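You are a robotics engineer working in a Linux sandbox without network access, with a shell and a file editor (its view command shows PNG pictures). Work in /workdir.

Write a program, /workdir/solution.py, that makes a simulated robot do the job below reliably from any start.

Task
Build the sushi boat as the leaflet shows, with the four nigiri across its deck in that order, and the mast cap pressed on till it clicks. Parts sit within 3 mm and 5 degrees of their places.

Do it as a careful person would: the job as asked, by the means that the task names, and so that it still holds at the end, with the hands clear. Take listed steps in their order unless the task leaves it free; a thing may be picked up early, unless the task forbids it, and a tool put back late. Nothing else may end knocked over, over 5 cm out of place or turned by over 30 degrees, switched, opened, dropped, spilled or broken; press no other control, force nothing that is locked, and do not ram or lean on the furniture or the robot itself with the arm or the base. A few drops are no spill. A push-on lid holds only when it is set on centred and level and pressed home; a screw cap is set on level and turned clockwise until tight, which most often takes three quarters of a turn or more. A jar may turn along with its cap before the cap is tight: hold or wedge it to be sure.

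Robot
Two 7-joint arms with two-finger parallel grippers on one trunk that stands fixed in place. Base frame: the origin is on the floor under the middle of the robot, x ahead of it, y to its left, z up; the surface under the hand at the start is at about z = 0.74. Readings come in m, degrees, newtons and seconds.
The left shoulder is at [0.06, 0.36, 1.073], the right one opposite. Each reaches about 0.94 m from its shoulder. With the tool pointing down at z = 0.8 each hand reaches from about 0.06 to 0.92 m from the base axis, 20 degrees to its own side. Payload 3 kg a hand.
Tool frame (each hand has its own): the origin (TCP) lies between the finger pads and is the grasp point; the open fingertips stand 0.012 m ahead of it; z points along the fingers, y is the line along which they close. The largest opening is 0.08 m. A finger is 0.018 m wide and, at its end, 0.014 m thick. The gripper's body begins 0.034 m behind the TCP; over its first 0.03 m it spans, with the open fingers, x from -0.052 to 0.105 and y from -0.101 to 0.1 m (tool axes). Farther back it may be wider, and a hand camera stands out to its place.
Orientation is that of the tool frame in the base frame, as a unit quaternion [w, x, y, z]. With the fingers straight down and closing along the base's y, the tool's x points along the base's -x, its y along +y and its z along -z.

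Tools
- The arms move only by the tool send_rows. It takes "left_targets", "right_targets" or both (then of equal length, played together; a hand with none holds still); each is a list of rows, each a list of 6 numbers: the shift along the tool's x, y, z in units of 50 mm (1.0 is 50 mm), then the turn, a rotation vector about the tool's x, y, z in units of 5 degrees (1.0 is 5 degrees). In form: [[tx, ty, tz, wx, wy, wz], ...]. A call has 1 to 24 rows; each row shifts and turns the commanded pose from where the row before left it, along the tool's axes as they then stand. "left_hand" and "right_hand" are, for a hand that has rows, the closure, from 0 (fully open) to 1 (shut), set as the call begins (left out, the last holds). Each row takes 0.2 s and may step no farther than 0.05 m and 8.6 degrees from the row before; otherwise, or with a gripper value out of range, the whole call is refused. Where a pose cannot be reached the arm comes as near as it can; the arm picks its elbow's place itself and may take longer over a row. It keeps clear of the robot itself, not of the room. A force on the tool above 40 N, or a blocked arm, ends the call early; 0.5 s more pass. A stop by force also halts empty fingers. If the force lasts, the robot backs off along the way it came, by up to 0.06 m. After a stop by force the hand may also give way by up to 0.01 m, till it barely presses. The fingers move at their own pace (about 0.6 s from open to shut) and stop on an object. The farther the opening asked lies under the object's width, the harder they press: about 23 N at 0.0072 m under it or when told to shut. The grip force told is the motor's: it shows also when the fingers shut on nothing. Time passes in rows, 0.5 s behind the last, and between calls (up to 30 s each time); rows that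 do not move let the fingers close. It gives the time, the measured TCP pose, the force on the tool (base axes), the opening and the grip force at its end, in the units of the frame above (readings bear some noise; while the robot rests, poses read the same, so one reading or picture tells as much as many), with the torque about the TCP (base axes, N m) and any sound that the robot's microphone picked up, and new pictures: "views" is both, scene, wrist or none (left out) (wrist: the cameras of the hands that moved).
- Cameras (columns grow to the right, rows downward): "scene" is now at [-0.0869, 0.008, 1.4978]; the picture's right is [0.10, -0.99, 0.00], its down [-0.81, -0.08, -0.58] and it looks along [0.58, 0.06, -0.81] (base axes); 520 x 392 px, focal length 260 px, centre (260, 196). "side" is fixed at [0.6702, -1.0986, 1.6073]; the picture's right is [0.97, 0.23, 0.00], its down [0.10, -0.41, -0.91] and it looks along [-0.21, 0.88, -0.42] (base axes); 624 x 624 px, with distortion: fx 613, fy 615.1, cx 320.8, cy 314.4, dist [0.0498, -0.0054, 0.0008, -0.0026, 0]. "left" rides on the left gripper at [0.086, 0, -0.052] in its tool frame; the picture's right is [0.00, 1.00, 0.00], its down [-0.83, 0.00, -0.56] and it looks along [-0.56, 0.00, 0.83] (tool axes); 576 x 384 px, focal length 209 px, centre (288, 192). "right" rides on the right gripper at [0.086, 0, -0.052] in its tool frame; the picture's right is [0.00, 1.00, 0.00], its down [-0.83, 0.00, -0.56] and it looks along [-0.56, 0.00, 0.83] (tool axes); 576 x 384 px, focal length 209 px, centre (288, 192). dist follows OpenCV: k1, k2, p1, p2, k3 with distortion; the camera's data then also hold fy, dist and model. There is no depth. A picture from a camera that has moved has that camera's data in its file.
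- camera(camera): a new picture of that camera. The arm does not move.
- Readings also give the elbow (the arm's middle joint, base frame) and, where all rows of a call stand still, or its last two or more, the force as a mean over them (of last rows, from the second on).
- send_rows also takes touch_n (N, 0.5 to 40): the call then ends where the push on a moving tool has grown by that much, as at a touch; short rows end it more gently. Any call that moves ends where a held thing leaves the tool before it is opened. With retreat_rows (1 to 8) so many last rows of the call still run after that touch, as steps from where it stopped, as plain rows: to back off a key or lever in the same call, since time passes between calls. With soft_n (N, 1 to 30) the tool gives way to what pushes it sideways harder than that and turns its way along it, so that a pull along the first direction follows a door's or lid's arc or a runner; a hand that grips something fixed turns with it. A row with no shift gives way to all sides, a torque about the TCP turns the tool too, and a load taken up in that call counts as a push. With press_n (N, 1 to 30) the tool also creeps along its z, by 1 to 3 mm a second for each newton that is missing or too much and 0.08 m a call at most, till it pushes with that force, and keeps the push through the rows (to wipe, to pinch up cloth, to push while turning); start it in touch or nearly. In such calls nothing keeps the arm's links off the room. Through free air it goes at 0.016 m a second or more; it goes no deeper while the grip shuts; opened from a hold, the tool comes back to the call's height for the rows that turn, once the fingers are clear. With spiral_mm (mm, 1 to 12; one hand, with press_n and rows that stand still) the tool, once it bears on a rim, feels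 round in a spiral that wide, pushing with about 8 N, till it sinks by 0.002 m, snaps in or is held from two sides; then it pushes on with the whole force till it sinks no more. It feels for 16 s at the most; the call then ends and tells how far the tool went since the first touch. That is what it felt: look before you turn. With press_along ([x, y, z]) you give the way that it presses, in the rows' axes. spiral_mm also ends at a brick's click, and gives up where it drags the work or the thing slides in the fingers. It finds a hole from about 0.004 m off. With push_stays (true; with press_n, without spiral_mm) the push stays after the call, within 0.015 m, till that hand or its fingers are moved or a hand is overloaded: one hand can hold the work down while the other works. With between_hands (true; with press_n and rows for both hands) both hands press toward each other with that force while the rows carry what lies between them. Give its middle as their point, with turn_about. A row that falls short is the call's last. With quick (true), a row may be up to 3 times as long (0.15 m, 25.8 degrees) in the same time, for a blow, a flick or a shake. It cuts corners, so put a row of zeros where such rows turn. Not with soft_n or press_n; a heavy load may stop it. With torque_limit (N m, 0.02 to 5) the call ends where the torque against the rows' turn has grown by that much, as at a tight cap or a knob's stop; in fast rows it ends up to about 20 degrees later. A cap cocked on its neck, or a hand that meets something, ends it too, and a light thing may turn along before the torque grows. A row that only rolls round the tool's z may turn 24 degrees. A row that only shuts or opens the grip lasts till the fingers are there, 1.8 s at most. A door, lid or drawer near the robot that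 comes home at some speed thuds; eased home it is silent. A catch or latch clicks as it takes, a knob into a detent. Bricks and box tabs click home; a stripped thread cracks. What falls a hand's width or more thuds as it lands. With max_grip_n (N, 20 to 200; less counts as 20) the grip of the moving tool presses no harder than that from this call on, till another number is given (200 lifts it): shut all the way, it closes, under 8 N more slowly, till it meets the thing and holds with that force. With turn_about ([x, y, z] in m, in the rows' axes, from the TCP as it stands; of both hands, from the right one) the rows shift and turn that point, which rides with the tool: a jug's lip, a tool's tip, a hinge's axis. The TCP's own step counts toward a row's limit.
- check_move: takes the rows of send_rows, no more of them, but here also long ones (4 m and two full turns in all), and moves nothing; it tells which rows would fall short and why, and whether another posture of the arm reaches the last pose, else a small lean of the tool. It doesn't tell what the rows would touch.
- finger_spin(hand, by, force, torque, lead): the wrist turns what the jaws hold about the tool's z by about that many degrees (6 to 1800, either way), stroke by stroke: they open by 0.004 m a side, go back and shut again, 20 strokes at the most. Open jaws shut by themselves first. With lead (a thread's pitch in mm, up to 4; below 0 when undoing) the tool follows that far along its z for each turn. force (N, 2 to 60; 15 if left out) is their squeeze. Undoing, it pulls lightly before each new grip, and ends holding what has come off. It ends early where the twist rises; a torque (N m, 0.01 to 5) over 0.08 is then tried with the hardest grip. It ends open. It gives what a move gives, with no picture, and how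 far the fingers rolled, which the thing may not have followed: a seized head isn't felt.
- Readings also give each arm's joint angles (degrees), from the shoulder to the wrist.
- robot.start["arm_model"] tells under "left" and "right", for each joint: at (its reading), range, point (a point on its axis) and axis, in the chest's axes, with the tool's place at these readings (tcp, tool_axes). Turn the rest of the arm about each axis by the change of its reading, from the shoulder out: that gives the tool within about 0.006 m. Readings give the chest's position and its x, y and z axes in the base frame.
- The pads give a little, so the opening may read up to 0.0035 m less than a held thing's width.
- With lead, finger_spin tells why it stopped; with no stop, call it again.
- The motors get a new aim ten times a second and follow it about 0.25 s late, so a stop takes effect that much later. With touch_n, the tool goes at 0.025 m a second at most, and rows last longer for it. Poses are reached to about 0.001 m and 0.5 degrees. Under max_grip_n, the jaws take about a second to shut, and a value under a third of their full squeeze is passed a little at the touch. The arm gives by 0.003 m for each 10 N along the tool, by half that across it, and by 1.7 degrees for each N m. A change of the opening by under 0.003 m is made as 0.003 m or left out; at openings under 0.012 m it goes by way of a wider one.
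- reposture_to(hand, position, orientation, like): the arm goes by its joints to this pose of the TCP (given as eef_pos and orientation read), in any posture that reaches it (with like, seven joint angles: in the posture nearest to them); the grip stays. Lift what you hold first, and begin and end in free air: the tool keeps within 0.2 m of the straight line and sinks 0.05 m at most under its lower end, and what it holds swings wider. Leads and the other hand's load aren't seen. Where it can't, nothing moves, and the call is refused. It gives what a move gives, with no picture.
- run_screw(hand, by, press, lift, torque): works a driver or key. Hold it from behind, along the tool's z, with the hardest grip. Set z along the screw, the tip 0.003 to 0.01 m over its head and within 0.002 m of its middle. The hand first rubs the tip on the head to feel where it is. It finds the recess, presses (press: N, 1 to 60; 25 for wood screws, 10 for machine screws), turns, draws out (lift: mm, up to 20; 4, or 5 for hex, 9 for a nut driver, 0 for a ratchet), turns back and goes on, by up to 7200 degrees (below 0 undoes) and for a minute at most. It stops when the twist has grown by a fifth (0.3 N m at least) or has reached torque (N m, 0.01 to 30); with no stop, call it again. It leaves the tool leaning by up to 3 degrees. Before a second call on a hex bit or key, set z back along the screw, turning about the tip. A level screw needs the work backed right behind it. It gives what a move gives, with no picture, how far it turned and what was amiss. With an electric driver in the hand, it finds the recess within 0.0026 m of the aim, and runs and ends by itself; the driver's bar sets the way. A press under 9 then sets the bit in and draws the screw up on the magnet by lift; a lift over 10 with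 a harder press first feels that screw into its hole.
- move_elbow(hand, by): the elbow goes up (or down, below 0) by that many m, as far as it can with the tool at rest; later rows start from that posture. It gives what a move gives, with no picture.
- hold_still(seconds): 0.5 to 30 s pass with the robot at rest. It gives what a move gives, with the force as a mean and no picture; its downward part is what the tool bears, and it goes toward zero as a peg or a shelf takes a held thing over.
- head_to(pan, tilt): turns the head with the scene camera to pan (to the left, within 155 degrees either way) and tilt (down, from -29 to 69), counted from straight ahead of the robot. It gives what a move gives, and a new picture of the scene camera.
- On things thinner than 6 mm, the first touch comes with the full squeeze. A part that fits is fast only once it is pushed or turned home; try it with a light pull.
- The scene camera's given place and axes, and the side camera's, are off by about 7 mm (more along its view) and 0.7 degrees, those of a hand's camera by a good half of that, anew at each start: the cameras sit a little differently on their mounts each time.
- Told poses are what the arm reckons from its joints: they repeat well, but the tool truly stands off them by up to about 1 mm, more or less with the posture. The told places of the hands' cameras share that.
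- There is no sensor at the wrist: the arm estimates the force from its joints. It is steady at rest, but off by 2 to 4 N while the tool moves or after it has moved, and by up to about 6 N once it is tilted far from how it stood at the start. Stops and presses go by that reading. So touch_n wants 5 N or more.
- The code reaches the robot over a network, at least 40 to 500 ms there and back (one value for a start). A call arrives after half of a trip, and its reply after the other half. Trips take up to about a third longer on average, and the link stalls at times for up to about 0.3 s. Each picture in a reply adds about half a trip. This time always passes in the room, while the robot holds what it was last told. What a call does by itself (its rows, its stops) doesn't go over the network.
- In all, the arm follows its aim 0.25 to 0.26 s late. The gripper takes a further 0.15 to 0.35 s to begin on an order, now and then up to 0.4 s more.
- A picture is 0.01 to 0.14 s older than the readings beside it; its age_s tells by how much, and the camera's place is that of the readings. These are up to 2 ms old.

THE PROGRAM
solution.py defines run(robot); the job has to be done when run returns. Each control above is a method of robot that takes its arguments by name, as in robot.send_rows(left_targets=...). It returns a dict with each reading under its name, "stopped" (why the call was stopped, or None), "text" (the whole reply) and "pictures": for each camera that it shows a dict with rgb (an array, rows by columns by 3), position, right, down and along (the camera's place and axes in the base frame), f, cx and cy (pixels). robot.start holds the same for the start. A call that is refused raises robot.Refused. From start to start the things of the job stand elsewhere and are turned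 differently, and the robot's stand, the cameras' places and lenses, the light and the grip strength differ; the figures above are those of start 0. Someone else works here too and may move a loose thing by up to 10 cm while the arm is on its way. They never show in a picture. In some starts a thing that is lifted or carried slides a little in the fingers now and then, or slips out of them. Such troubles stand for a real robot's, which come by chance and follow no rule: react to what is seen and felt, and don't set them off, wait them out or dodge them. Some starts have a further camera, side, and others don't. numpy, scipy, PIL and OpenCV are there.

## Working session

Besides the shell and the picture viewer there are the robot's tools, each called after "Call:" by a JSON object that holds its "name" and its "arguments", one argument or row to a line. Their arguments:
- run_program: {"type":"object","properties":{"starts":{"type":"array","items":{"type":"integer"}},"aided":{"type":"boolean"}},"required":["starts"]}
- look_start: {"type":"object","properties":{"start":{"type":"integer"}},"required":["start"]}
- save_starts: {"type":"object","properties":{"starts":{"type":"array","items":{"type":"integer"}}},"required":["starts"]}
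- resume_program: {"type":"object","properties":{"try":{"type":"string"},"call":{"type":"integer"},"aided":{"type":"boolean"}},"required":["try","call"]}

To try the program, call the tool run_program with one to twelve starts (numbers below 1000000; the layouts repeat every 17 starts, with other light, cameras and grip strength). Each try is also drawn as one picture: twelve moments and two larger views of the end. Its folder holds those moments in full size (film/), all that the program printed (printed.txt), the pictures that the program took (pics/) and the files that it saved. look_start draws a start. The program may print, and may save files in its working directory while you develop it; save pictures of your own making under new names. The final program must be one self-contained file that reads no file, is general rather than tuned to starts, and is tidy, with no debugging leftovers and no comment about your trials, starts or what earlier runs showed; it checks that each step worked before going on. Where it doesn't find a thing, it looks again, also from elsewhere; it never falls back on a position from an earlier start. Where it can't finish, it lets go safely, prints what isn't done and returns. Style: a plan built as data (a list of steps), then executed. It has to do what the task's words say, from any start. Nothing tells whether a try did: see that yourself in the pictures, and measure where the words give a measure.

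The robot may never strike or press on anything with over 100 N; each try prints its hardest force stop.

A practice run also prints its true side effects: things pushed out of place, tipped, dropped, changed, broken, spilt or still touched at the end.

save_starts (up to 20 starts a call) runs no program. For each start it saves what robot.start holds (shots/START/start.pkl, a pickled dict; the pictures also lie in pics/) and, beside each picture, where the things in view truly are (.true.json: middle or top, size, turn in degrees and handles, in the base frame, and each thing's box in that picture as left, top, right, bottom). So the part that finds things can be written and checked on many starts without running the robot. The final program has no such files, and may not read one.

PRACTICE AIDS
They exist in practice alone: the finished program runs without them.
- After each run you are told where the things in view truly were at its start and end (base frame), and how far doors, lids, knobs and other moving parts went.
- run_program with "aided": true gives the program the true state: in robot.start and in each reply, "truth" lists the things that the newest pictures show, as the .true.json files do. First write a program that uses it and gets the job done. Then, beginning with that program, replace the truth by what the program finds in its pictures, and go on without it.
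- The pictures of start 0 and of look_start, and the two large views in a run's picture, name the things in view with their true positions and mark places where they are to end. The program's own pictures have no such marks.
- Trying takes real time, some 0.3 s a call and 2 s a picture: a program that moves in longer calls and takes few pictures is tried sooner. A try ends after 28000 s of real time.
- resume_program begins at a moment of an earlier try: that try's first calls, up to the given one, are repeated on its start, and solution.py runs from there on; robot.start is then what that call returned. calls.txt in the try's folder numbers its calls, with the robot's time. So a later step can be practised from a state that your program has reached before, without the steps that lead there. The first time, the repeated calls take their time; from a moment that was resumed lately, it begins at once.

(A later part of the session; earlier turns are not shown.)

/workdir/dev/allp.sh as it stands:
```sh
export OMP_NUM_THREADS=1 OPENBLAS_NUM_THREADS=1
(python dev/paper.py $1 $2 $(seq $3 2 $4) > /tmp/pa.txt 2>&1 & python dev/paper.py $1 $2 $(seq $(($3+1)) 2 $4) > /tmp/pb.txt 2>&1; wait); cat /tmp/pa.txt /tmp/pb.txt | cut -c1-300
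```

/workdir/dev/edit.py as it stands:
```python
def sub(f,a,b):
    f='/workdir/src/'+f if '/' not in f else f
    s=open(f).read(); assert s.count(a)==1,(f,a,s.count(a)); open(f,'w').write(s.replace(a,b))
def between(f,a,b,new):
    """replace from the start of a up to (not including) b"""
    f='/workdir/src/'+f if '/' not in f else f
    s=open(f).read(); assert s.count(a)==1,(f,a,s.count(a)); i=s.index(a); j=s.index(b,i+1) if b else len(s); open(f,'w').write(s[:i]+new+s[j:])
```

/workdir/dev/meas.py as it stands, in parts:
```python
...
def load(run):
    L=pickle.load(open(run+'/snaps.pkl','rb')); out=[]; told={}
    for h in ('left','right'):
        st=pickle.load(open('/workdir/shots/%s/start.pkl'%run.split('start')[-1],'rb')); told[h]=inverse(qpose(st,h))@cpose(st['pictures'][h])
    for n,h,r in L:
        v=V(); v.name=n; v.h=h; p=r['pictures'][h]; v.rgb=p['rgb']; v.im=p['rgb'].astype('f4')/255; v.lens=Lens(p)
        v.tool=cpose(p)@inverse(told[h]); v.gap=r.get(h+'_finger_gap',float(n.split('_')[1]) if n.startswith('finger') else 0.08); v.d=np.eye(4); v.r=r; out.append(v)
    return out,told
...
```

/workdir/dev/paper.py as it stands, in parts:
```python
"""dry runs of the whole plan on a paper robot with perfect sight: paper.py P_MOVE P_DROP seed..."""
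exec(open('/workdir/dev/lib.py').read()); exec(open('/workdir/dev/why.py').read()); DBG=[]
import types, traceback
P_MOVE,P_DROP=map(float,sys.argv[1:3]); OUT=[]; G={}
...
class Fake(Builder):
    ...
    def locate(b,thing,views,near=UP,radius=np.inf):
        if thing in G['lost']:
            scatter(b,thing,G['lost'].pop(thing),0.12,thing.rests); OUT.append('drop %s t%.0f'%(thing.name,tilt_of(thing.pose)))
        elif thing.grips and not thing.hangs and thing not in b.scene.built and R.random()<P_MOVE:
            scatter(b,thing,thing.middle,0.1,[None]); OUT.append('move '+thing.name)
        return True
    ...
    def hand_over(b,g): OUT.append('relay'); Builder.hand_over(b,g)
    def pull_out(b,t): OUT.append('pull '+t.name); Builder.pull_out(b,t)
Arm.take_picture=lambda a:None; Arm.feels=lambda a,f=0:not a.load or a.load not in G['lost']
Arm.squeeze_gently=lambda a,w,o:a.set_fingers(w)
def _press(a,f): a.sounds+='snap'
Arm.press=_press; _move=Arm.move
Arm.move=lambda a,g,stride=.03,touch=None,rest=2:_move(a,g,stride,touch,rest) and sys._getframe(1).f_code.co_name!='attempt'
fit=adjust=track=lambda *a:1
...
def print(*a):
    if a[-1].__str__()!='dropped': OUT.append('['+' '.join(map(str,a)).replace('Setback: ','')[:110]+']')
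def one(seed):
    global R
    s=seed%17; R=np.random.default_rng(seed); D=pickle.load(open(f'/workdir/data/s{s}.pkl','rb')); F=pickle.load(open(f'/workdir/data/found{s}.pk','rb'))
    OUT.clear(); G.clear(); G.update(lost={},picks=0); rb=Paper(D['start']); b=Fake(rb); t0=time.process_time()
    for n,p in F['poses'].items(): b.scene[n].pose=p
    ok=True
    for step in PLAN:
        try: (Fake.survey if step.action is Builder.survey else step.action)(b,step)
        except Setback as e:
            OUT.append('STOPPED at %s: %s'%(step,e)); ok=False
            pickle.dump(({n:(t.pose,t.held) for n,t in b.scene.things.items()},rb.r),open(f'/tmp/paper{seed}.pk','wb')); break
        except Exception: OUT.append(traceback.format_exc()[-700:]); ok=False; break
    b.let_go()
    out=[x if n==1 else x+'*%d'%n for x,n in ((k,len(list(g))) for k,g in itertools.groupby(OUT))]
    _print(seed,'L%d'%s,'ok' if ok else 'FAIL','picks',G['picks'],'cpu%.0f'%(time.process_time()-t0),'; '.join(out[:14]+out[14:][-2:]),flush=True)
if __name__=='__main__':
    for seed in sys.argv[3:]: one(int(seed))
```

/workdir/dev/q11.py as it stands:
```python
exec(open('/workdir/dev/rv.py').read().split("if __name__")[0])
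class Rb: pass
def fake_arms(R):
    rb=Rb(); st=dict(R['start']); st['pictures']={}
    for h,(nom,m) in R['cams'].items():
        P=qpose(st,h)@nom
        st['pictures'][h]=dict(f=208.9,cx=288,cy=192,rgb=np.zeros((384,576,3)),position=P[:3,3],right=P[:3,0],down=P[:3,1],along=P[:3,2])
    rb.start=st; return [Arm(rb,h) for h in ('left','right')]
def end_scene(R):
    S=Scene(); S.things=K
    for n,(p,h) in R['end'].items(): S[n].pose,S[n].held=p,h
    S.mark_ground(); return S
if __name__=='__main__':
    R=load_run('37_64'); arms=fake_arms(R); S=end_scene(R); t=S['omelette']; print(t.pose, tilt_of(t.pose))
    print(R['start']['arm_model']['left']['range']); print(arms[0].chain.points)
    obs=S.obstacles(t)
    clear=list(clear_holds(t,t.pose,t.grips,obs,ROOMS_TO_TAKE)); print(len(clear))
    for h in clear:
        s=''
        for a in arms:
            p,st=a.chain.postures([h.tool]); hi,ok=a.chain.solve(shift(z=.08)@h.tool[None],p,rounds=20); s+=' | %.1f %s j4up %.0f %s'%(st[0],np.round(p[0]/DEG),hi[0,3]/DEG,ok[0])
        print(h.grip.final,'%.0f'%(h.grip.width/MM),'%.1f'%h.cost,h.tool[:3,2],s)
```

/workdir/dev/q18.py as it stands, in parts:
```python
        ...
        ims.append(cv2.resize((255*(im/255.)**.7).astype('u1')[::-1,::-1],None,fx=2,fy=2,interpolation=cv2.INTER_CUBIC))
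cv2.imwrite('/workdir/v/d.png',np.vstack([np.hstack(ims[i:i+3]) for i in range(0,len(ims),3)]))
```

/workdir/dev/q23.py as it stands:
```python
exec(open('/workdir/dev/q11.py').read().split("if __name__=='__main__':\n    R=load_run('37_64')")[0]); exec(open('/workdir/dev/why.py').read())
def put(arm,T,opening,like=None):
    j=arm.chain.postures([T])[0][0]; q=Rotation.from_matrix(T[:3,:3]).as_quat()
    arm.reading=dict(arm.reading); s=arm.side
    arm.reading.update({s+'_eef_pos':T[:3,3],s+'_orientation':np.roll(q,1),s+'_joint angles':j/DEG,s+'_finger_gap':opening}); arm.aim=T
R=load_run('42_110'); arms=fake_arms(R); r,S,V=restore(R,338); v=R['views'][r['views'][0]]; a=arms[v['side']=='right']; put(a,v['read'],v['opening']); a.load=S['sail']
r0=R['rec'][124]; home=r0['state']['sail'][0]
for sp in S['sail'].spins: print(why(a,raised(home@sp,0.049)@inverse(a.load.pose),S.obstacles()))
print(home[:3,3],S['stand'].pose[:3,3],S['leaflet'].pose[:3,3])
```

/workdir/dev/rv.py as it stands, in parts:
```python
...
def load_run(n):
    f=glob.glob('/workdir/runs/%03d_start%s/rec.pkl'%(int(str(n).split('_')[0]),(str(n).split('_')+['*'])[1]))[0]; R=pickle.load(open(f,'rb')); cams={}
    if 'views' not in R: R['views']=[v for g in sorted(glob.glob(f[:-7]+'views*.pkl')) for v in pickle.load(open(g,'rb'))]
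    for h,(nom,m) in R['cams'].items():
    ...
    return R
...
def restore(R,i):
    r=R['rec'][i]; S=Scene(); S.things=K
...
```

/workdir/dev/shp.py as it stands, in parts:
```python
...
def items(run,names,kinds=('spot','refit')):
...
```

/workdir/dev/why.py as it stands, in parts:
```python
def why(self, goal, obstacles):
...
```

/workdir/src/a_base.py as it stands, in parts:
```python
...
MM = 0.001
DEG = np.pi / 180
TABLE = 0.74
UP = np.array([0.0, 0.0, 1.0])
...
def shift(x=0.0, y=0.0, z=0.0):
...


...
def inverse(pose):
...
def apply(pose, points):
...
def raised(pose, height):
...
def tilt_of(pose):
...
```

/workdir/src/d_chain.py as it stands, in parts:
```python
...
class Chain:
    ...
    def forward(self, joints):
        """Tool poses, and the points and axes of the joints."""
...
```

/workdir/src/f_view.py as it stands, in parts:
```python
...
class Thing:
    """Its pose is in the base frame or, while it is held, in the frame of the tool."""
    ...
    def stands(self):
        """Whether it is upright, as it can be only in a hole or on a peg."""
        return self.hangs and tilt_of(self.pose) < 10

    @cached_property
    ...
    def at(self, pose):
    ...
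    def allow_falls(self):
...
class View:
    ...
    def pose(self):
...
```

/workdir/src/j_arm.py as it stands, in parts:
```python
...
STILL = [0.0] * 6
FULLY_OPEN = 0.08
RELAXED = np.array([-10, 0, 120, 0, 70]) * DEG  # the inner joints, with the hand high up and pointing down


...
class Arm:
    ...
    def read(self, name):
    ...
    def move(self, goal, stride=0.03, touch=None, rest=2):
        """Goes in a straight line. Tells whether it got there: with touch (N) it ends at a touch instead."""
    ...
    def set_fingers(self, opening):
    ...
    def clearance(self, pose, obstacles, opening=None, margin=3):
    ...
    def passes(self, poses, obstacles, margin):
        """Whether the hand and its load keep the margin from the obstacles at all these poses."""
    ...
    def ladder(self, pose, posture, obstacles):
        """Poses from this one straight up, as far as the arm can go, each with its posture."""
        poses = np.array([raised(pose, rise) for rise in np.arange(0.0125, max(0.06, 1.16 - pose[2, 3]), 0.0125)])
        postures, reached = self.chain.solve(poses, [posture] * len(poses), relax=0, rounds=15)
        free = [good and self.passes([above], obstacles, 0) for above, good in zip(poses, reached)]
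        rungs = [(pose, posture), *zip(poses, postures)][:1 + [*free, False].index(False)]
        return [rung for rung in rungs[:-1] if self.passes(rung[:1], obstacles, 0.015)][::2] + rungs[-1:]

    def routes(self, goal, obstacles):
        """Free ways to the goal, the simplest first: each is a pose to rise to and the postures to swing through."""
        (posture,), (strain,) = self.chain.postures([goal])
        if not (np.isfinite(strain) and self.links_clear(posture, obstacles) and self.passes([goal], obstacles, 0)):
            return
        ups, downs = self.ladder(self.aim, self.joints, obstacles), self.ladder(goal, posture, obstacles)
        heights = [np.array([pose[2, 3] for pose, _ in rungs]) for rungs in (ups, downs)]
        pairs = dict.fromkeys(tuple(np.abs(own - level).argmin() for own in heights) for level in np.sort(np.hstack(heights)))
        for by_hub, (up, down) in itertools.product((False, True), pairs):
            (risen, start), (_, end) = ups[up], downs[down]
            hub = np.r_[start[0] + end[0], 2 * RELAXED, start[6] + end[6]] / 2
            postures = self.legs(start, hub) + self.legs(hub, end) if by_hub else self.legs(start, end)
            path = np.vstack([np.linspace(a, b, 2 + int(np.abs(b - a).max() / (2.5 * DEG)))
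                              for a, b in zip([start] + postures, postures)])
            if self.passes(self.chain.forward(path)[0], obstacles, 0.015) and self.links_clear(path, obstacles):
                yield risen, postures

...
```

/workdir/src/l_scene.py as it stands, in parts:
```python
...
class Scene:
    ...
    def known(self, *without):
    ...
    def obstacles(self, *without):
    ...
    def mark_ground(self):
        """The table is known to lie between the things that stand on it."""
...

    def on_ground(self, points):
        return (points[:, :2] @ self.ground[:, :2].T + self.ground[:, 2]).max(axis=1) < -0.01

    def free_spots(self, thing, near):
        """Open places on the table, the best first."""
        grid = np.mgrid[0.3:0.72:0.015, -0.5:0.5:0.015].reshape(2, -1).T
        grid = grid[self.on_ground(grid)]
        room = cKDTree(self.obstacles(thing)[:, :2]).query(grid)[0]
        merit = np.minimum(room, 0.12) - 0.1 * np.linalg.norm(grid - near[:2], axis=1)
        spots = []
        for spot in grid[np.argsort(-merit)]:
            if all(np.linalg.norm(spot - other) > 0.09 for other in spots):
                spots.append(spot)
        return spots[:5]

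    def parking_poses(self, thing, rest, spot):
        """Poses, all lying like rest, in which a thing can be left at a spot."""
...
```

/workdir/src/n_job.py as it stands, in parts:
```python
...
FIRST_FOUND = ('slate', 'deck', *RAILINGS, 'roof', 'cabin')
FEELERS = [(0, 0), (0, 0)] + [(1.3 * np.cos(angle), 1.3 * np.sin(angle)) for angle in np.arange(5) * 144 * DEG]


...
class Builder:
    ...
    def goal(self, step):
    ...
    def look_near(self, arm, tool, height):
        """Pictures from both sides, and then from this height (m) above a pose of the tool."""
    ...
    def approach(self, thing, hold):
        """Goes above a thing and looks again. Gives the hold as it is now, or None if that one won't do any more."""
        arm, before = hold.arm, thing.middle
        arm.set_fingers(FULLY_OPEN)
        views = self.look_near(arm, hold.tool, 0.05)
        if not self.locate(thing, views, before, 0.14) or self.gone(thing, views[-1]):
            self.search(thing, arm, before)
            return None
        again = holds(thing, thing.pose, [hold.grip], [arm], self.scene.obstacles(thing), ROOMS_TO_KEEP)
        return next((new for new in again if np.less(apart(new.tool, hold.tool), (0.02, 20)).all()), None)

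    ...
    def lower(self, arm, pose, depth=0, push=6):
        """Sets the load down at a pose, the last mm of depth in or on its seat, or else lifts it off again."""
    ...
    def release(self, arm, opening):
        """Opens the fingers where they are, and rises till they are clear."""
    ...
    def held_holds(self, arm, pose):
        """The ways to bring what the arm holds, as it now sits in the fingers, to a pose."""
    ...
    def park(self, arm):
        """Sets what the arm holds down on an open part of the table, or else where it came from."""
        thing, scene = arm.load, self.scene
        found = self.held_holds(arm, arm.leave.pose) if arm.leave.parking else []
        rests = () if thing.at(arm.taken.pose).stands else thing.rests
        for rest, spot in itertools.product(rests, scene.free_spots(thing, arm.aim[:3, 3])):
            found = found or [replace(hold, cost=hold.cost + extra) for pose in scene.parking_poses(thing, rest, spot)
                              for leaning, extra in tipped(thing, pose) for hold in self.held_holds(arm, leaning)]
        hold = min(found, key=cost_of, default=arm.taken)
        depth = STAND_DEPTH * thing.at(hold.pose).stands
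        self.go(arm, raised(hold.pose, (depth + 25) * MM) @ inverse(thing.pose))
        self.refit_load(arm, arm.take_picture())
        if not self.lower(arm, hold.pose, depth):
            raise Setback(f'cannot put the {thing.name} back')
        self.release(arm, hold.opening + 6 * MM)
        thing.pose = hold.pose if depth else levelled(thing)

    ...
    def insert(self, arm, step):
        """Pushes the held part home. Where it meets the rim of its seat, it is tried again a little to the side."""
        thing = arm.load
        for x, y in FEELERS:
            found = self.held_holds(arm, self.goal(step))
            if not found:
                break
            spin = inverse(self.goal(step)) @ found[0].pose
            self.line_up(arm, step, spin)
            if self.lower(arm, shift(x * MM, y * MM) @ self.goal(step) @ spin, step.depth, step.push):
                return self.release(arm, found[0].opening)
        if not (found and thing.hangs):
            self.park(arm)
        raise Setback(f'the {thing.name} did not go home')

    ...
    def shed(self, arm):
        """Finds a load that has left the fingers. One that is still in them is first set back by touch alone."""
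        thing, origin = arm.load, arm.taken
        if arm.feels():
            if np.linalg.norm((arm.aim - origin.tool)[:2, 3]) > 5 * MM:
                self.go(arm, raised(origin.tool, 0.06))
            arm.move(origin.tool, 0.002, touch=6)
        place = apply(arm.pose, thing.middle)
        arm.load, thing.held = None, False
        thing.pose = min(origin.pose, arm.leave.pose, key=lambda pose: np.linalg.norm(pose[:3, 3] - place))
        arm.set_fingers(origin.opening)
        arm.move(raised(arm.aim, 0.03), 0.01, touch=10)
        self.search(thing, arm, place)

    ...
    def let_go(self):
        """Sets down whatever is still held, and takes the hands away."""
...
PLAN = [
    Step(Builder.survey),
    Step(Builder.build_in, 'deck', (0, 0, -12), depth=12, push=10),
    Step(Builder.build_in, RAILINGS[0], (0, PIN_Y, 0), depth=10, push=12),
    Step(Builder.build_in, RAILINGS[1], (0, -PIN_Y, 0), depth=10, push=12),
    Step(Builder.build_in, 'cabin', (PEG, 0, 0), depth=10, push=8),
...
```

```bash
cd /workdir; export OMP_NUM_THREADS=1 OPENBLAS_NUM_THREADS=1; cat > /tmp/e.py <<'EOF'
exec(open('dev/edit.py').read())
sub('f_view.py', '''        """Whether it is upright, as it can be only in a hole or on a peg."""
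        return self.hangs and tilt_of(self.pose) < 10
''', '''        """Whether it is upright in a hole or on a peg."""
        return self.hangs and tilt_of(self.pose) < 10 and self.pose[2, 3] > TABLE + 2 * MM
''')
sub('n_job.py', '''        rests = () if thing.at(arm.taken.pose).stands else thing.rests
        for rest, spot in itertools.product(rests, scene''', '''        for rest, spot in itertools.product(thing.rests or thing.falls[:1], scene''')
sub('n_job.py', '''FEELERS = [(0, 0), (0, 0)] + [(1.3 * np.cos(angle), 1.3 * np.sin(angle)) for angle in np.arange(5) * 144 * DEG]
''', '''FEELERS = ((0, 0), (0, 0), (1.5, 0), (-1.5, 0), (0, 1.3), (0, -1.3), (3.2, 0), (-3.2, 0))  # mm along and across the pads
''')
sub('n_job.py', '''            if self.lower(arm, shift(x * MM, y * MM) @ self.goal(step) @ spin, step.depth, step.push):
                return self.release(arm, found[0].opening)
        if not (found and thing.hangs):
''', '''            across = arm.aim[:3, 1]
            aside = shift(*(x * np.cross(across, UP) + y * across) * MM)
            if self.lower(arm, aside @ self.goal(step) @ spin, step.depth, step.push):
                return self.release(arm, found[0].opening)
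        if not found or thing.name != 'mast':  # the mast cannot stand by itself, so it stays in the hand
''')
EOF
python /tmp/e.py; (bash dev/allp.sh 0.15 0.08 10 33 > /tmp/p1.txt 2>&1 &) ; awk '$1>790 && $1<935' runs/042_start116/log.txt | cut -c1-170; grep -h squeezed runs/042*/log.txt | awk '{print $3}' | tr '\n' ' '; grep -h -E "SLID" runs/042*/log.txt | grep -E "tuna|prawn|omel|mack" | cut -c1-170
```

```text
 806.8  #84 omelette  held 0.68 err[-0.7 -0.7 2.1] yaw-0.5 tilt0/0
 806.8  #85 hull  0.91>0.88  [0.1 -0.3 0.3 -0.1 0.1 -0.0] err[-0.6 -1.4 0.2] yaw-0.5 tilt0/0
 810.2  #86 omelette  held 0.61 err[-0.5 -0.7 1.3] yaw-0.5 tilt0/0
 810.2  #87 hull  0.87>0.87  [0.0 -0.0 0.2 -0.1 0.1 0.0] err[-0.6 -1.4 0.1] yaw-0.5 tilt0/0
 817.3  #88 omelette  held 0.63 err[-0.1 -0.6 1.9] yaw-0.3 tilt0/0
 817.3  #89 hull  0.89>0.92  [-0.0 -0.1 0.2 -0.1 0.1 0.0] err[-0.6 -1.6 0.2] yaw-0.5 tilt0/0
 824.9   stop: stopped in row 5 (left hand): the held thing left the tool;  heard None F [1.5 -1.5 2.3]
 824.9 PRINT Setback: stopped in row 5 (left hand): the held thing left the tool; the commanded pose is now the measured one
 824.9 RECOVER
 826.0  #90 omelette  held 0.65 err[0.1 -0.3 1.2] yaw0.4 tilt1/0
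 828.7 INSERT omelette call 400
 840.3  #91 omelette  held 0.27 err[-0.2 -0.3 2.9] yaw-0.6 tilt0/0 SLID 0.85 [-3.1 0.0 3.5 0.7 1.1 0.1] err[-0.3 -2.0 -1.4] yaw-0.5 tilt1/0
 840.3  #92 hull  0.91>0.96  [-0.2 0.3 0.1 -0.1 0.1 -0.1] err[-0.8 -1.3 0.0] yaw-0.5 tilt0/0
 843.9  #93 omelette  held 0.79 err[-0.5 -2.3 -1.6] yaw0.3 tilt0/1
 843.9  #94 hull  0.90>0.92  [0.0 0.0 0.1 -0.1 0.1 -0.0] err[-0.8 -1.3 0.0] yaw-0.5 tilt0/0
 850.5  #95 omelette  held 0.82 err[-0.6 -2.1 -1.1] yaw0.3 tilt0/1
 850.5  #96 hull  0.92>0.93  [0.1 0.1 0.0 -0.1 0.1 0.0] err[-0.7 -1.3 -0.0] yaw-0.5 tilt0/0
 857.9   stop: stopped in row 4 (left hand): the held thing left the tool;  heard None F [0.3 -1.6 2.4]
 857.9 PRINT Setback: stopped in row 4 (left hand): the held thing left the tool; the commanded pose is now the measured one
 857.9 RECOVER
 859.2  #97 omelette  held 0.14 err[-0.2 -2.3 0.7] yaw-0.4 tilt0/0 SLID 0.83 [-0.3 -0.2 1.6 0.4 1.4 0.1] err[-0.4 -1.8 -0.9] yaw-0.3 tilt2/0
 862.8 INSERT omelette call 420
 875.6  #98 omelette  held 0.85 err[-0.3 -2.1 -0.6] yaw0.6 tilt0/2
 875.6  #99 hull  0.95>0.94  [-0.2 -0.1 0.2 -0.2 0.0 -0.0] err[-0.9 -1.3 0.1] yaw-0.5 tilt0/0
 883.4  #100 omelette  held 0.84 err[-0.5 -1.9 -1.3] yaw-0.4 tilt1/2
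 883.4  #101 hull  0.94>0.95  [0.0 -0.0 0.2 -0.1 0.0 -0.0] err[-0.9 -1.3 0.1] yaw-0.5 tilt0/0
 889.2  #102 omelette  held 0.88 err[-0.2 -2.3 -1.1] yaw0.4 tilt0/2
 889.2  #103 hull  0.95>0.96  [0.0 -0.0 0.2 -0.1 -0.0 -0.0] err[-0.9 -1.4 0.1] yaw-0.6 tilt0/0
 897.6   lowered True pecks 1 at [-0.0 0.1 0.1 0.0 0.1 -0.0]
 897.6 RELEASE omelette F [-0.2 -1.6 -0.2]
 913.4  #104 hull  0.93>0.90  [0.2 -0.0 0.1 0.0 0.1 0.1] err[-0.8 -1.4 0.1] yaw-0.4 tilt0/0
 913.4  #105 omelette  0.90>0.91  [0.0 0.3 0.1 -0.0 -0.0 -0.4] err[-0.4 -1.1 0.2] yaw0.2 tilt0/0
 913.4   shows True v136 0.91 col0.189
 913.4 IN PLACE omelette
 913.4 APPROACH prawn left cost0.1 w60 open78 lean10 [0.2 0.0 17.3] call 446
 934.6  #106 spot prawn 3 views ratio0.60 sup0.69 moved1 err[-0.7 -0.9 -0.0] yaw0.8 tilt0/0
 934.6   shows True v139 0.91 col0.101
 934.6 GRASP prawn
59.7/2.2 59.7/2.3 59.4/1.9 57.8/1.5 59.7/2.6 59.3/1.1 60.0/1.8 26.9/2.1 59.5/2.1 59.5/1.1 59.6/1.8 59.8/2.0 59.0/1.3 59.8/1.8 26.5/1.9 59.9/1.8 59.6/2.5 57.8/3.6 60.1/1.6 60.0/1.8 60.0/2.3 60.0/2.1 59.6/1.2 59.5/0.8 26.9/2.0 59.7/2.1 59.5/1.4 59.8/1.2 57.9/4.0 59.5/2.2 59.5/1.0 58.2/3.0 26.9/1.4 59.5/0.9 26.6/1.8 59.8/2.8 59.5/2.0 59.8/2.2  670.9  #75 tuna  held 0.18 err[-0.3 0.6 4.8] yaw0.3 tilt0/0 SLID 0.80 [-0.5 -0.1 4.2 -0.1 -0.1 0.1] err[-0.4 0.2 0.6] yaw0.2 tilt0/0
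 761.3  #85 omelette  held 0.29 err[-0.2 -0.2 1.2] yaw0.4 tilt0/1 SLID 0.87 [-0.1 -0.0 1.0 0.3 -0.2 -0.1] err[-0.3 -0.3 0.2] yaw0.5 tilt1/1
 867.9  #95 prawn  held 0.23 err[-0.0 -0.7 0.5] yaw-0.0 tilt0/0 SLID 0.72 [0.2 -0.1 1.4 0.1 -0.5 -0.1] err[-0.2 0.4 -0.2] yaw0.1 tilt1/0
1094.4  #107 mackerel  held 0.11 err[0.5 0.0 4.1] yaw-0.1 tilt0/0 SLID 0.76 [0.0 0.0 3.8 -0.0 0.2 0.0] err[0.5 0.1 0.3] yaw-0.1 tilt0/0
 539.7  #71 tuna  held 0.33 err[-0.6 -2.0 -1.2] yaw-0.2 tilt0/9 SLID 0.98 [-0.9 -0.3 -0.7 2.5 -8.1 -0.3] err[0.0 -0.6 -0.2] yaw-0.2 tilt8/9
 733.8  #83 omelette  held 0.48 err[0.7 1.1 0.0] yaw-0.1 tilt0/1 SLID 0.85 [0.7 0.5 -1.2 -0.2 2.0 -0.1] err[0.1 0.6 1.4] yaw-0.1 tilt2/1
 696.5  #74 tuna  held 0.38 err[-0.4 -0.4 0.4] yaw-0.3 tilt0/0 SLID 0.95 [-2.4 -0.3 1.0 0.2 1.9 0.1] err[-0.8 -2.1 -1.4] yaw-0.3 tilt2/0
 840.3  #91 omelette  held 0.27 err[-0.2 -0.3 2.9] yaw-0.6 tilt0/0 SLID 0.85 [-3.1 0.0 3.5 0.7 1.1 0.1] err[-0.3 -2.0 -1.4] yaw-0.5 tilt1/0
 859.2  #97 omelette  held 0.14 err[-0.2 -2.3 0.7] yaw-0.4 tilt0/0 SLID 0.83 [-0.3 -0.2 1.6 0.4 1.4 0.1] err[-0.4 -1.8 -0.9] yaw-0.3 tilt2/0
```

```bash
cd /workdir; cat dev/build.sh; cat > dev/res.py <<'EOF'


# ---- resume with a recorded scene (development only)
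def resumed(path, rec, first, last, built):
    R = pickle.load(open(path, 'rb')); global _run
    def go(robot):
        st = dict(R['start']); st.update({k: v for k, v in robot.start.items() if k != 'pictures'}); st['pictures'] = {}
        for h, (nom, m) in R['cams'].items():
            P = shift(*st[h + '_eef_pos']); P[:3, :3] = Rotation.from_quat(np.roll(st[h + '_orientation'], -1)).as_matrix(); P = P @ nom
            st['pictures'][h] = dict(f=208.9, cx=288, cy=192, rgb=np.zeros((384, 576, 3), 'u1'), position=P[:3, 3], right=P[:3, 0], down=P[:3, 1], along=P[:3, 2])
        robot.start = st; b = Builder(robot)
        for a in b.arms:
            a.camera.mount = R['cams'][a.side][1]; a.reading = {k: v for k, v in st.items() if k != 'pictures'}
        for n, (p, held) in R['rec'][rec]['state'].items():
            b.scene[n].pose = p
        b.scene['hull'].sharpness = Thing.sharpness; b.scene.mark_ground(); b.scene.built = [b.scene[n] for n in built]
        HOOK(b)
        for step in PLAN[first:last]:
            step.action(b, step)
        b.let_go()
    _run = go
HOOK = lambda b: None
EOF
(cat dev/log.py dev/res.py; echo "resumed('/workdir/runs/042_start84/rec.pkl', 39, 3, 4, ['deck', 'railing'])
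HOOK = lambda b: b.search(b.scene['other railing'], b.arms[1], np.array([0.8, -0.38, 0.75]))") > /tmp/ld.py; bash dev/build.sh /tmp/ld.py; grep -E " (30[0-9]|31[0-9])\.[0-9] s" runs/042_start84/calls.txt; cat /tmp/pa.txt /tmp/pb.txt | cut -c1-260
```

```text
cd /workdir; cat src/*.py $1 > solution.py; python -c "import ast;ast.parse(open('solution.py').read())"; wc -l solution.py
2396 solution.py
155 301.0 s send_rows
156 303.3 s send_rows
157 306.2 s reposture_to
158 307.5 s send_rows
159 308.4 s send_rows
160 311.6 s reposture_to
161 312.8 s send_rows
162 313.7 s send_rows
163 316.9 s reposture_to
164 318.2 s send_rows
165 319.1 s send_rows
```

Call:
{"name": "resume_program", "arguments": {
  "try": "042_start84",
  "call": 165,
  "aided": true
}}

```text
start 84: the program ran to its end; ended at 465 s after 67 calls; force stops 0; side effects: sb rail0 is still touched; picture: runs/043_start84/film.png
truly, at the start (base frame, m): boat hull middle [0.66, 0.058, 0.782], turned -91.0 degrees; bamboo deck middle [0.507, 0.054, 0.754], turned -93.0 degrees; boat cabin middle [0.645, 0.353, 0.763], turned -103.0 degrees; cabin roof middle [0.656, 0.501, 0.756], turned 88.0 degrees; boat railing middle [0.78, -0.374, 0.752], turned -145.0 degrees; boat railing middle [0.455, -0.21, 0.752], turned 108.0 degrees; boat mast middle [0.625, -0.285, 0.834], turned -90.0 degrees; boat sail middle [0.71, -0.247, 0.809], turned -90.0 degrees; tuna nigiri middle [0.523, 0.423, 0.765], turned 35.0 degrees; omelette nigiri middle [0.781, 0.236, 0.753], turned 4.0 degrees; prawn nigiri middle [0.433, 0.315, 0.753], turned -14.0 degrees; mackerel nigiri middle [0.732, 0.394, 0.753], turned 81.0 degrees; mast cap middle [0.55, -0.321, 0.749], turned -48.0 degrees; sushi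 slate middle [0.516, 0.405, 0.746], turned -91.0 degrees
truly, at the end (base frame, m): boat hull middle [0.66, 0.058, 0.782], turned -91.0 degrees; bamboo deck middle [0.661, 0.104, 0.794], turned -91.0 degrees; boat cabin middle [0.645, 0.353, 0.763], turned -103.0 degrees; cabin roof middle [0.656, 0.501, 0.756], turned 88.0 degrees; boat railing middle [0.676, 0.14, 0.935], turned 156.0 degrees; boat railing middle [0.721, 0.103, 0.804], turned 89.0 degrees; boat mast middle [0.625, -0.285, 0.834], turned -90.0 degrees; boat sail middle [0.71, -0.247, 0.809], turned -90.0 degrees; tuna nigiri middle [0.523, 0.423, 0.765], turned 35.0 degrees; omelette nigiri middle [0.781, 0.236, 0.753], turned 4.0 degrees; prawn nigiri middle [0.433, 0.315, 0.753], turned -14.0 degrees; mackerel nigiri middle [0.732, 0.394, 0.753], turned 81.0 degrees; mast cap middle [0.55, -0.321, 0.749], turned -48.0 degrees; sushi boat leaflet middle [0.944, 0.154, 0.873], turned -96.0 degrees; sushi slate middle [0.516, 0.405, 0.746], turned -91.0 degrees
344 moved: other railing 44 at 344.5
425 Setback: found no free way
428 Setback: found no free way
431 Setback: found no free way
432 Setback: found no free way
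432 Setback: found no free way
432 Setback: found no free way
432 Setback: found no free way
432 Setback: found no free way
432 Setback: found no free way
432 Setback: found no free way
432 Setback: found no free way
432 Setback: found no free way
432 Setback: found no free way
432 Setback: found no free way
465 Setback: found no free way
465 Setback: found no free way
465 Setback: found no free way
465 Setback: found no free way
465 Setback: found no free way
465 Setback: found no free way
465 Setback: found no free way
465 Setback: found no free way
465 Setback: found no free way
465 Setback: found no free way
465 Setback: found no free way
465 Setback: found no free way
465 Setback: found no free way
465 Setback: found no free way
Traceback (most recent call last):
  File "solution.py", line 2157, in build_in
    self.persist(lambda: self.carry(step), tries=8)
    ~~~~~~~~~~~~^^^^^^^^^^^^^^^^^^^^^^^^^^^^^^^^^^^
  File "solution.py", line 2062, in persist
    raise Setback(trouble or 'too many tries')
<run_path>.Setback: found no free way

During handling of the above exception, another exception occurred:

Traceback (most recent call last):
  File "solution.py", line 2357, in run
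    _run(Spy(robot))
    ~~~~^^^^^^^^^^^^
  File "solution.py", line 2391, in go
    step.action(b, step)
    ~~~~~~~~~~~^^^^^^^^^
  File "solution.py", line 2161, in build_in
    self.persist(lambda: self.carry(step))
    ~~~~~~~~~~~~^^^^^^^^^^^^^^^^^^^^^^^^^^
  File "solution.py", line 2062, in persist
    raise Setback(trouble or 'too many tries')
<run_path>.Setback: found no free way

cpu 23 s, 24 pictures
```

```bash
cd /workdir; head -32 runs/043_start84/log.txt | cut -c1-200; cat /tmp/pa.txt /tmp/pb.txt | cut -c1-260
```

```text
   0.0 SEARCH other railing
 344.5  #0 spot other railing 4 views ratio1.09 sup0.66 moved44 
 344.5 PRINT moved: other railing 44 at 344.5
 344.5 APPROACH other railing right cost1.2 w12 open30 lean15 [35.0 0.0 2.0] call 12
 368.5  #1 spot other railing 3 views ratio1.10 sup0.85 moved1 
 368.5   shows True v6 0.83 col0.093
 368.5 GRASP other railing
 380.3   shows True v7 0.91 col0.061
 388.7  #2 other railing  held 0.90 err[0.9 0.7 0.0] yaw-0.1 tilt180/179
 388.7   gap11.0 force43.2 in hand [0.5 0.4 -0.7 -0.0 -0.0 -0.1]
 388.7 HAND OVER other railing right call 30
 398.7  #3 other railing  held 0.91 err[1.0 0.5 -0.2] yaw0.0 tilt83/83
 410.1   offered err[0.3 1.1 0.5] yaw-1.9 tilt82/83
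 425.1   handed ('other railing', '[0.2 -0.3 2.0 -0.1 -2.7 -0.2]', 'err[-0.1 -0.5 0.6] yaw3.8 tilt85/83')
 425.1 PARK other railing
 425.1 PRINT Setback: found no free way
 425.1 RECOVER
 425.1  #4 other railing  held 0.98 err[-0.1 -0.5 0.6] yaw3.5 tilt84/83
 427.7 PARK other railing
 427.7 PRINT Setback: found no free way
 427.7 RECOVER
 428.8  #5 other railing  held 0.98 err[-0.0 -0.1 0.9] yaw4.5 tilt84/83
 431.2 PARK other railing
 431.2 PRINT Setback: found no free way
 431.2 RECOVER
 432.3  #6 other railing  held 1.00 err[-0.2 -0.9 -0.1] yaw4.5 tilt85/83
 432.3 PARK other railing
 432.3 PRINT Setback: found no free way
 432.3 RECOVER
 432.3  #7 other railing  held 1.00 err[-0.2 -0.9 -0.1] yaw4.5 tilt85/83
 432.3 PARK other railing
 432.3 PRINT Setback: found no free way
10 L10 ok picks 14 cpu79 move omelette
12 L12 ok picks 15 cpu135 move tuna; drop tuna t0; move tuna
14 L14 ok picks 15 cpu60 drop tuna t0
16 L16 ok picks 13 cpu72 move railing; move other railing; move mackerel; drop mast t88; pull mast
18 L1 ok picks 15 cpu61 drop prawn t90; pull prawn
20 L3 ok picks 16 cpu79 move railing*2; drop other railing t180; relay; move omelette
22 L5 ok picks 13 cpu63 move railing; move other railing; move prawn
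11 L11 ok picks 16 cpu81 move deck*3; move railing; move cabin; drop roof t0; [the arm fell short]; drop omelette t90; pull omelette; drop mast t88; pull mast
13 L13 ok picks 20 cpu112 move other railing; move roof; move omelette; drop omelette t90; pull omelette; move prawn*2
15 L15 ok picks 18 cpu164 drop railing t90; pull railing; [found no way to grip the railing]; pull railing; [found no way to grip the railing]; pull railing; [found no way to grip the railing]; pull railing; [found no way to grip the railing]; pull railing; [f
17 L0 ok picks 24 cpu156 drop roof t0; 
   WHY look_near left from [0.51 0.21 0.9 ] [22, 4, -4, 143, 1, 33, -161] to [0.27 0.4  0.81] [0, 0, 0, 0, 0, 0, 0] inf  ; [found no free way]; move tuna*3; drop omelette t180; drop prawn t90; pull prawn; drop mackerel t180; move mackerel; drop cap t85; 
   WHY look_near right from [ 0.68 -0.21  0.84] [9, 34, 3, 108, 15, 38, -91] to [ 0.73 -0.2   0.81] [8, 44, 4, 95, 13, 41, -90] 0.0  goal up 0.84-1.15 up 0.81-0.81! P ok P; [found no free way]
19 L2 ok picks 22 cpu110 drop railing t90; relay; move roof; move tuna*2; drop prawn t180; move prawn; drop mackerel t180; move mackerel
```

View /workdir/runs/043_start84/film.png

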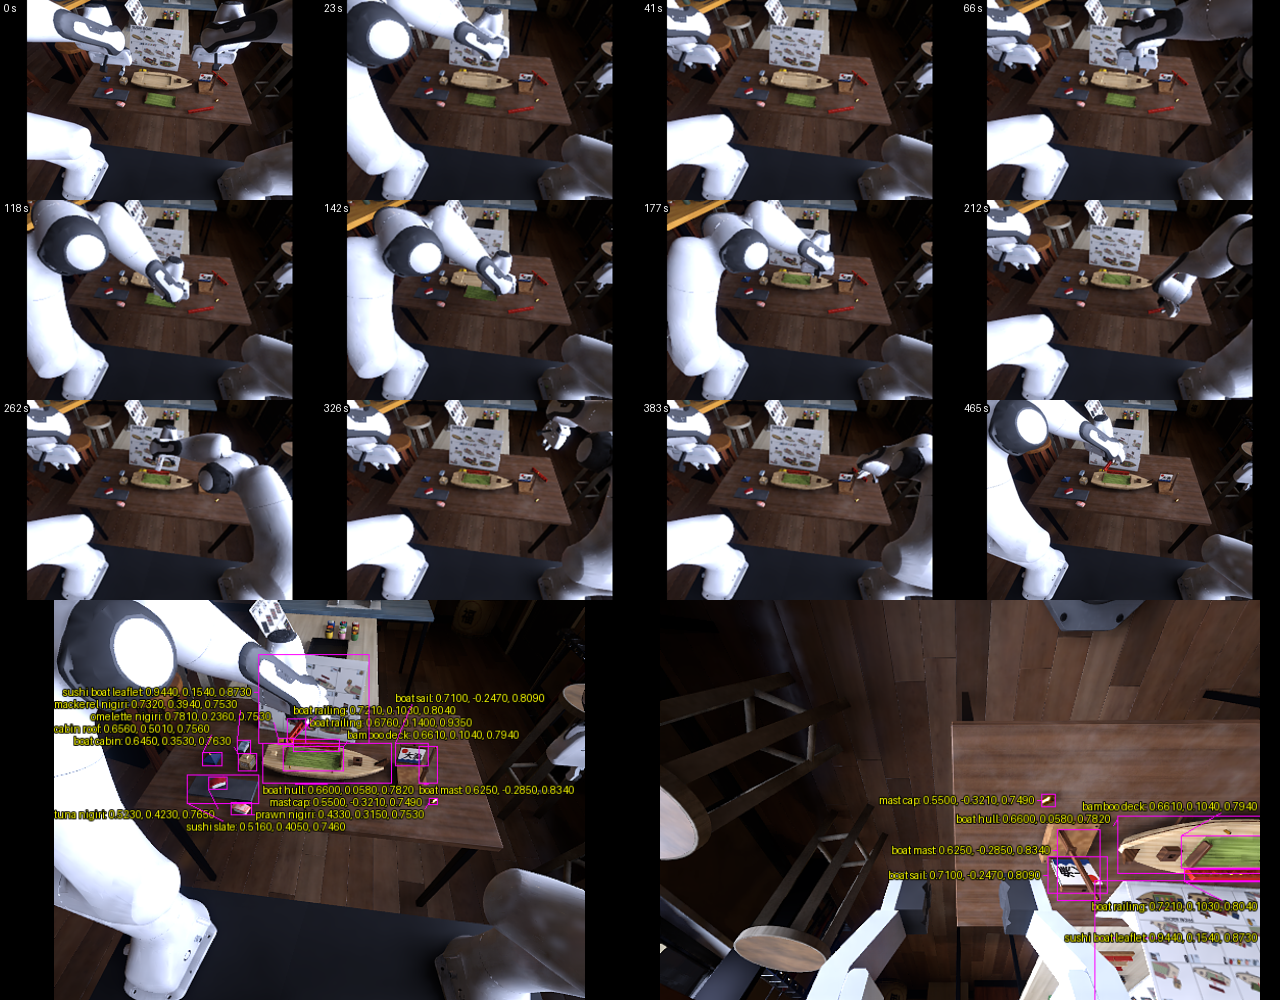

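```bash
cd /workdir; export OMP_NUM_THREADS=1 OPENBLAS_NUM_THREADS=1; cat > dev/q24.py <<'EOF'
exec(open('/workdir/dev/q23.py').read().split("R=load_run('42_110')")[0])
R=load_run('43_84'); arms=fake_arms(R); r,S,V=restore(R,4); v=R['views'][r['views'][0]]; a=arms[v['side']=='right']; put(a,v['read'],v['opening']); t=a.load=S['other railing']; t.allow_falls()
S.mark_ground(); b=Builder.__new__(Builder); b.scene=S; b.arms=arms; print(t.pose, a.opening)
was=R['rec'][1]['result'][0]; print(len(b.held_holds(a,was)))
for spot in S.free_spots(t,a.aim[:3,3]):
    for pose in S.parking_poses(t,t.rests[0],spot):
        f=b.held_holds(a,pose); print(spot,len(f), f and why(a,raised(f[0].pose,.025)@inverse(t.pose),S.obstacles()))
EOF
python dev/q24.py | head -20 | cut -c1-250
```

```text
[[-1.    0.    0.05 -0.  ]
 [ 0.    1.   -0.   -0.  ]
 [-0.05 -0.   -1.    0.02]
 [ 0.    0.    0.    1.  ]] 0.0112
0
```

```bash
cd /workdir; export OMP_NUM_THREADS=1 OPENBLAS_NUM_THREADS=1; cat >> dev/q24.py <<'EOF'
print(S.free_spots(t,a.aim[:3,3]), a.aim[:3,3])
for th in S.known(): print(th.name, th.held, th.middle)
EOF
python dev/q24.py | tail -19 | cut -c1-250; grep -n "rail" runs/043_start84/log.txt | tail -3
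```

```text
 [ 0.    0.    0.    1.  ]] 0.0112
0
[array([0.46, 0.1 ]), array([ 0.51, -0.12]), array([ 0.49, -0.04]), array([0.48, 0.19]), array([ 0.54, -0.22])] [0.51 0.01 0.94]
hull False [0.66 0.06 0.78]
leaflet False [0.95 0.15 0.87]
slate False [0.52 0.41 0.75]
stand False [ 0.67 -0.25  0.77]
deck False [0.66 0.1  0.79]
railing False [0.72 0.1  0.8 ]
other railing True [-0.   -0.    0.01]
cabin False [0.64 0.35 0.76]
roof False [0.66 0.5  0.76]
tuna False [0.52 0.42 0.77]
omelette False [0.78 0.24 0.75]
prawn False [0.43 0.31 0.75]
mackerel False [0.73 0.39 0.75]
mast False [ 0.63 -0.28  0.83]
sail False [ 0.71 -0.25  0.81]
cap False [ 0.55 -0.32  0.75]
103: 464.7 SHED other railing gap11.2
106: 464.7 SHED other railing gap11.2
109: 464.7 SHED other railing gap11.2
```

```bash
cd /workdir; export OMP_NUM_THREADS=1 OPENBLAS_NUM_THREADS=1; cat > /tmp/e.py <<'EOF'
exec(open('dev/edit.py').read())
sub('l_scene.py', '''    def on_ground(self, points):
        return (points[:, :2] @ self.ground[:, :2].T + self.ground[:, 2]).max(axis=1) < -0.01
''', '''    def on_ground(self, points, margin=0):
        return (points[:, :2] @ self.ground[:, :2].T + self.ground[:, 2]).max(axis=1) < -0.01 - margin
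''')
sub('l_scene.py', "grid = grid[self.on_ground(grid)]", "grid = grid[self.on_ground(grid, 0.6 * thing.shape.radius)]")
sub('n_job.py', '''            if np.linalg.norm((arm.aim - origin.tool)[:2, 3]) > 5 * MM:
                self.go(arm, raised(origin.tool, 0.06))
            arm.move(origin.tool, 0.002, touch=6)
''', '''            if np.linalg.norm((arm.aim - origin.tool)[:2, 3]) > 5 * MM:
                with suppress(Setback):
                    self.go(arm, raised(origin.tool, 0.06))
            arm.move(raised(arm.aim, (origin.tool - arm.aim)[2, 3]), 0.002, touch=6)
''')
sub('n_job.py', '''        arm.set_fingers(FULLY_OPEN)
        views = self.look_near(arm, hold.tool, 0.05)
''', '''        roomy = arm.clearance(raised(hold.tool, 0.05), self.scene.obstacles(), FULLY_OPEN) > 0.005
        arm.set_fingers(FULLY_OPEN if roomy else hold.opening)
        views = self.look_near(arm, hold.tool, 0.05)
''')
sub('j_arm.py', "self.passes([above], obstacles, 0) for", "self.passes([above], obstacles, TIGHT) for")
sub('j_arm.py', "self.passes([goal], obstacles, 0)):", "self.passes([goal], obstacles, TIGHT)):")
sub('j_arm.py', "self.passes(rung[:1], obstacles, 0.015)", "self.passes(rung[:1], obstacles, ROOMY)")
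sub('j_arm.py', "self.passes(self.chain.forward(path)[0], obstacles, 0.015)", "self.passes(self.chain.forward(path)[0], obstacles, ROOMY)")
sub('j_arm.py', "FULLY_OPEN = 0.08\n", "FULLY_OPEN = 0.08\nTIGHT, ROOMY = -2 * MM, 15 * MM  # margins, beyond the hand's own of 3 mm, for going straight up and for swinging\n")
EOF
python /tmp/e.py; sleep 200; cat /tmp/pa.txt /tmp/pb.txt | grep -v -E "^(1[0-9]|20|22) " | cut -c1-300; pgrep -f paper.py
```

```text
24 L7 ok picks 17 cpu163 drop omelette t180; drop mackerel t0; move mackerel; move cap; pull cap*2
26 L9 ok picks 13 cpu108 move railing
   WHY look_near left from [0.51 0.21 0.9 ] [22, 4, -4, 143, 1, 33, -161] to [0.27 0.4  0.81] [0, 0, 0, 0, 0, 0, 0] inf  ; [found no free way]; move tuna*3; drop omelette t180; drop prawn t90; pull prawn; drop mackerel t180; move mackerel; drop cap t85; 
   WHY look_near right from [ 0.68 -0.21  0.84] [9, 34, 3, 108, 15, 38, -91] to [ 0.73 -0.2   0.81] [8, 44, 4, 95, 13, 41, -90] 0.0  goal up 0.84-1.15 up 0.81-0.81! P ok P; [found no free way]
21 L4 ok picks 14 cpu66 drop cap t0
23 L6 ok picks 17 cpu104 move railing; drop cabin t180; relay
25 L8 ok picks 14 cpu60 move other railing; move omelette*2
15040
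15046
```

```bash
cd /workdir; export OMP_NUM_THREADS=1 OPENBLAS_NUM_THREADS=1; python - <<'EOF'
exec(open('dev/edit.py').read())
sub('dev/paper.py', """    def pull_out(b,t): OUT.append('pull '+t.name); Builder.pull_out(b,t)
""", """    def pull_out(b,t):
        OUT.append('pull '+t.name); st={n:(x.pose,x.held) for n,x in b.scene.things.items()}
        try: Builder.pull_out(b,t)
        except Setback:
            pickle.dump((st,t.name,b.scene.ground),open('/tmp/stuck%d.pk'%G['seed'],'wb')); G['stuck']=t; raise
""")
sub('dev/paper.py', "G.update(lost={},picks=0)", "G.update(lost={},picks=0,seed=seed)")
sub('dev/paper.py', "and R.random()<P_MOVE:", "and R.random()<P_MOVE and G.get('stuck') is not thing:")
EOF
cat > dev/plot.py <<'EOF'
"""plot.py FILE...: stuck scenes from above"""
exec(open('/workdir/dev/lib.py').read())
def plot(S,mark=None):
    im=np.full((520,780,3),255,'u1')
    px=lambda p:np.c_[390-p[:,1]*600,640-p[:,0]*600]
    for th in S.known():
        for so in th.shape.solids:
            cv2.polylines(im,[cv2.convexHull(np.round(px(apply(th.pose,so.corners))).astype('i4'))],True,(0,0,255) if th.name==mark else (60,60,60),1,cv2.LINE_AA)
    return im
def stuck(seed):
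    st,name,ground=pickle.load(open(f'/tmp/stuck{seed}.pk','rb')); S=Scene(); S.ground=ground
    for n,(p,h) in st.items(): S[n].pose,S[n].held=p,h
    S[name].allow_falls(); return S,S[name]
if __name__=='__main__':
    ims=[]
    for a in sys.argv[1:]:
        S,t=stuck(a); im=plot(S,t.name); cv2.putText(im,'%s %s tilt %.0f'%(a,t.name,tilt_of(t.pose)),(10,20),0,.6,(255,0,0),1); ims.append(im)
    while len(ims)%2: ims.append(ims[0]*0)
    cv2.imwrite('/workdir/v/d.png',np.vstack([np.hstack(ims[i:i+2]) for i in range(0,len(ims),2)]))
EOF
timeout 550 python dev/paper.py 0.15 0.08 15 | cut -c1-300; ls /tmp/stuck*;  cat /tmp/pa.txt /tmp/pb.txt | grep -E "^(2[7-9]|3[0-9]) " | cut -c1-300
```

```text
15 L15 FAIL picks 2 cpu102 drop railing t90; pull railing; [found no way to grip the railing]; pull railing; [found no way to grip the railing]; pull railing; [found no way to grip the railing]; pull railing; [found no way to grip the railing]; pull railing; [found no way to grip the railing]; pull 
/tmp/stuck15.pk
28 L11 FAIL picks 11 cpu143 drop railing t90; relay; drop railing t0; pull railing; move railing; [the arm fell short]; drop tuna t180; move tuna; pull tuna; [found no way to grip the tuna]; pull tuna; [found no way to grip the tuna]; move tuna; pull tuna; [found no way to grip the tuna]; STOPPED at
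30 L13 ok picks 17 cpu69 move railing; move omelette
32 L15 ok picks 13 cpu45 drop mast t88
27 L10 ok picks 18 cpu93 move railing; pull railing; drop tuna t0; move tuna*2; drop omelette t90; drop mast t88; pull mast
```

```bash
cd /workdir; export OMP_NUM_THREADS=1 OPENBLAS_NUM_THREADS=1; python - <<'EOF'
import pickle
st,r=pickle.load(open('/tmp/paper28.pk','rb')); g=pickle.load(open('/tmp/stuck15.pk','rb'))[2]; pickle.dump((st,'tuna',g),open('/tmp/stuck28.pk','wb'))
EOF
python dev/plot.py 15 28; (bash dev/allp.sh 0.15 0.08 34 57 > /tmp/p1.txt 2>&1 &)
```

```text
(no output)
```

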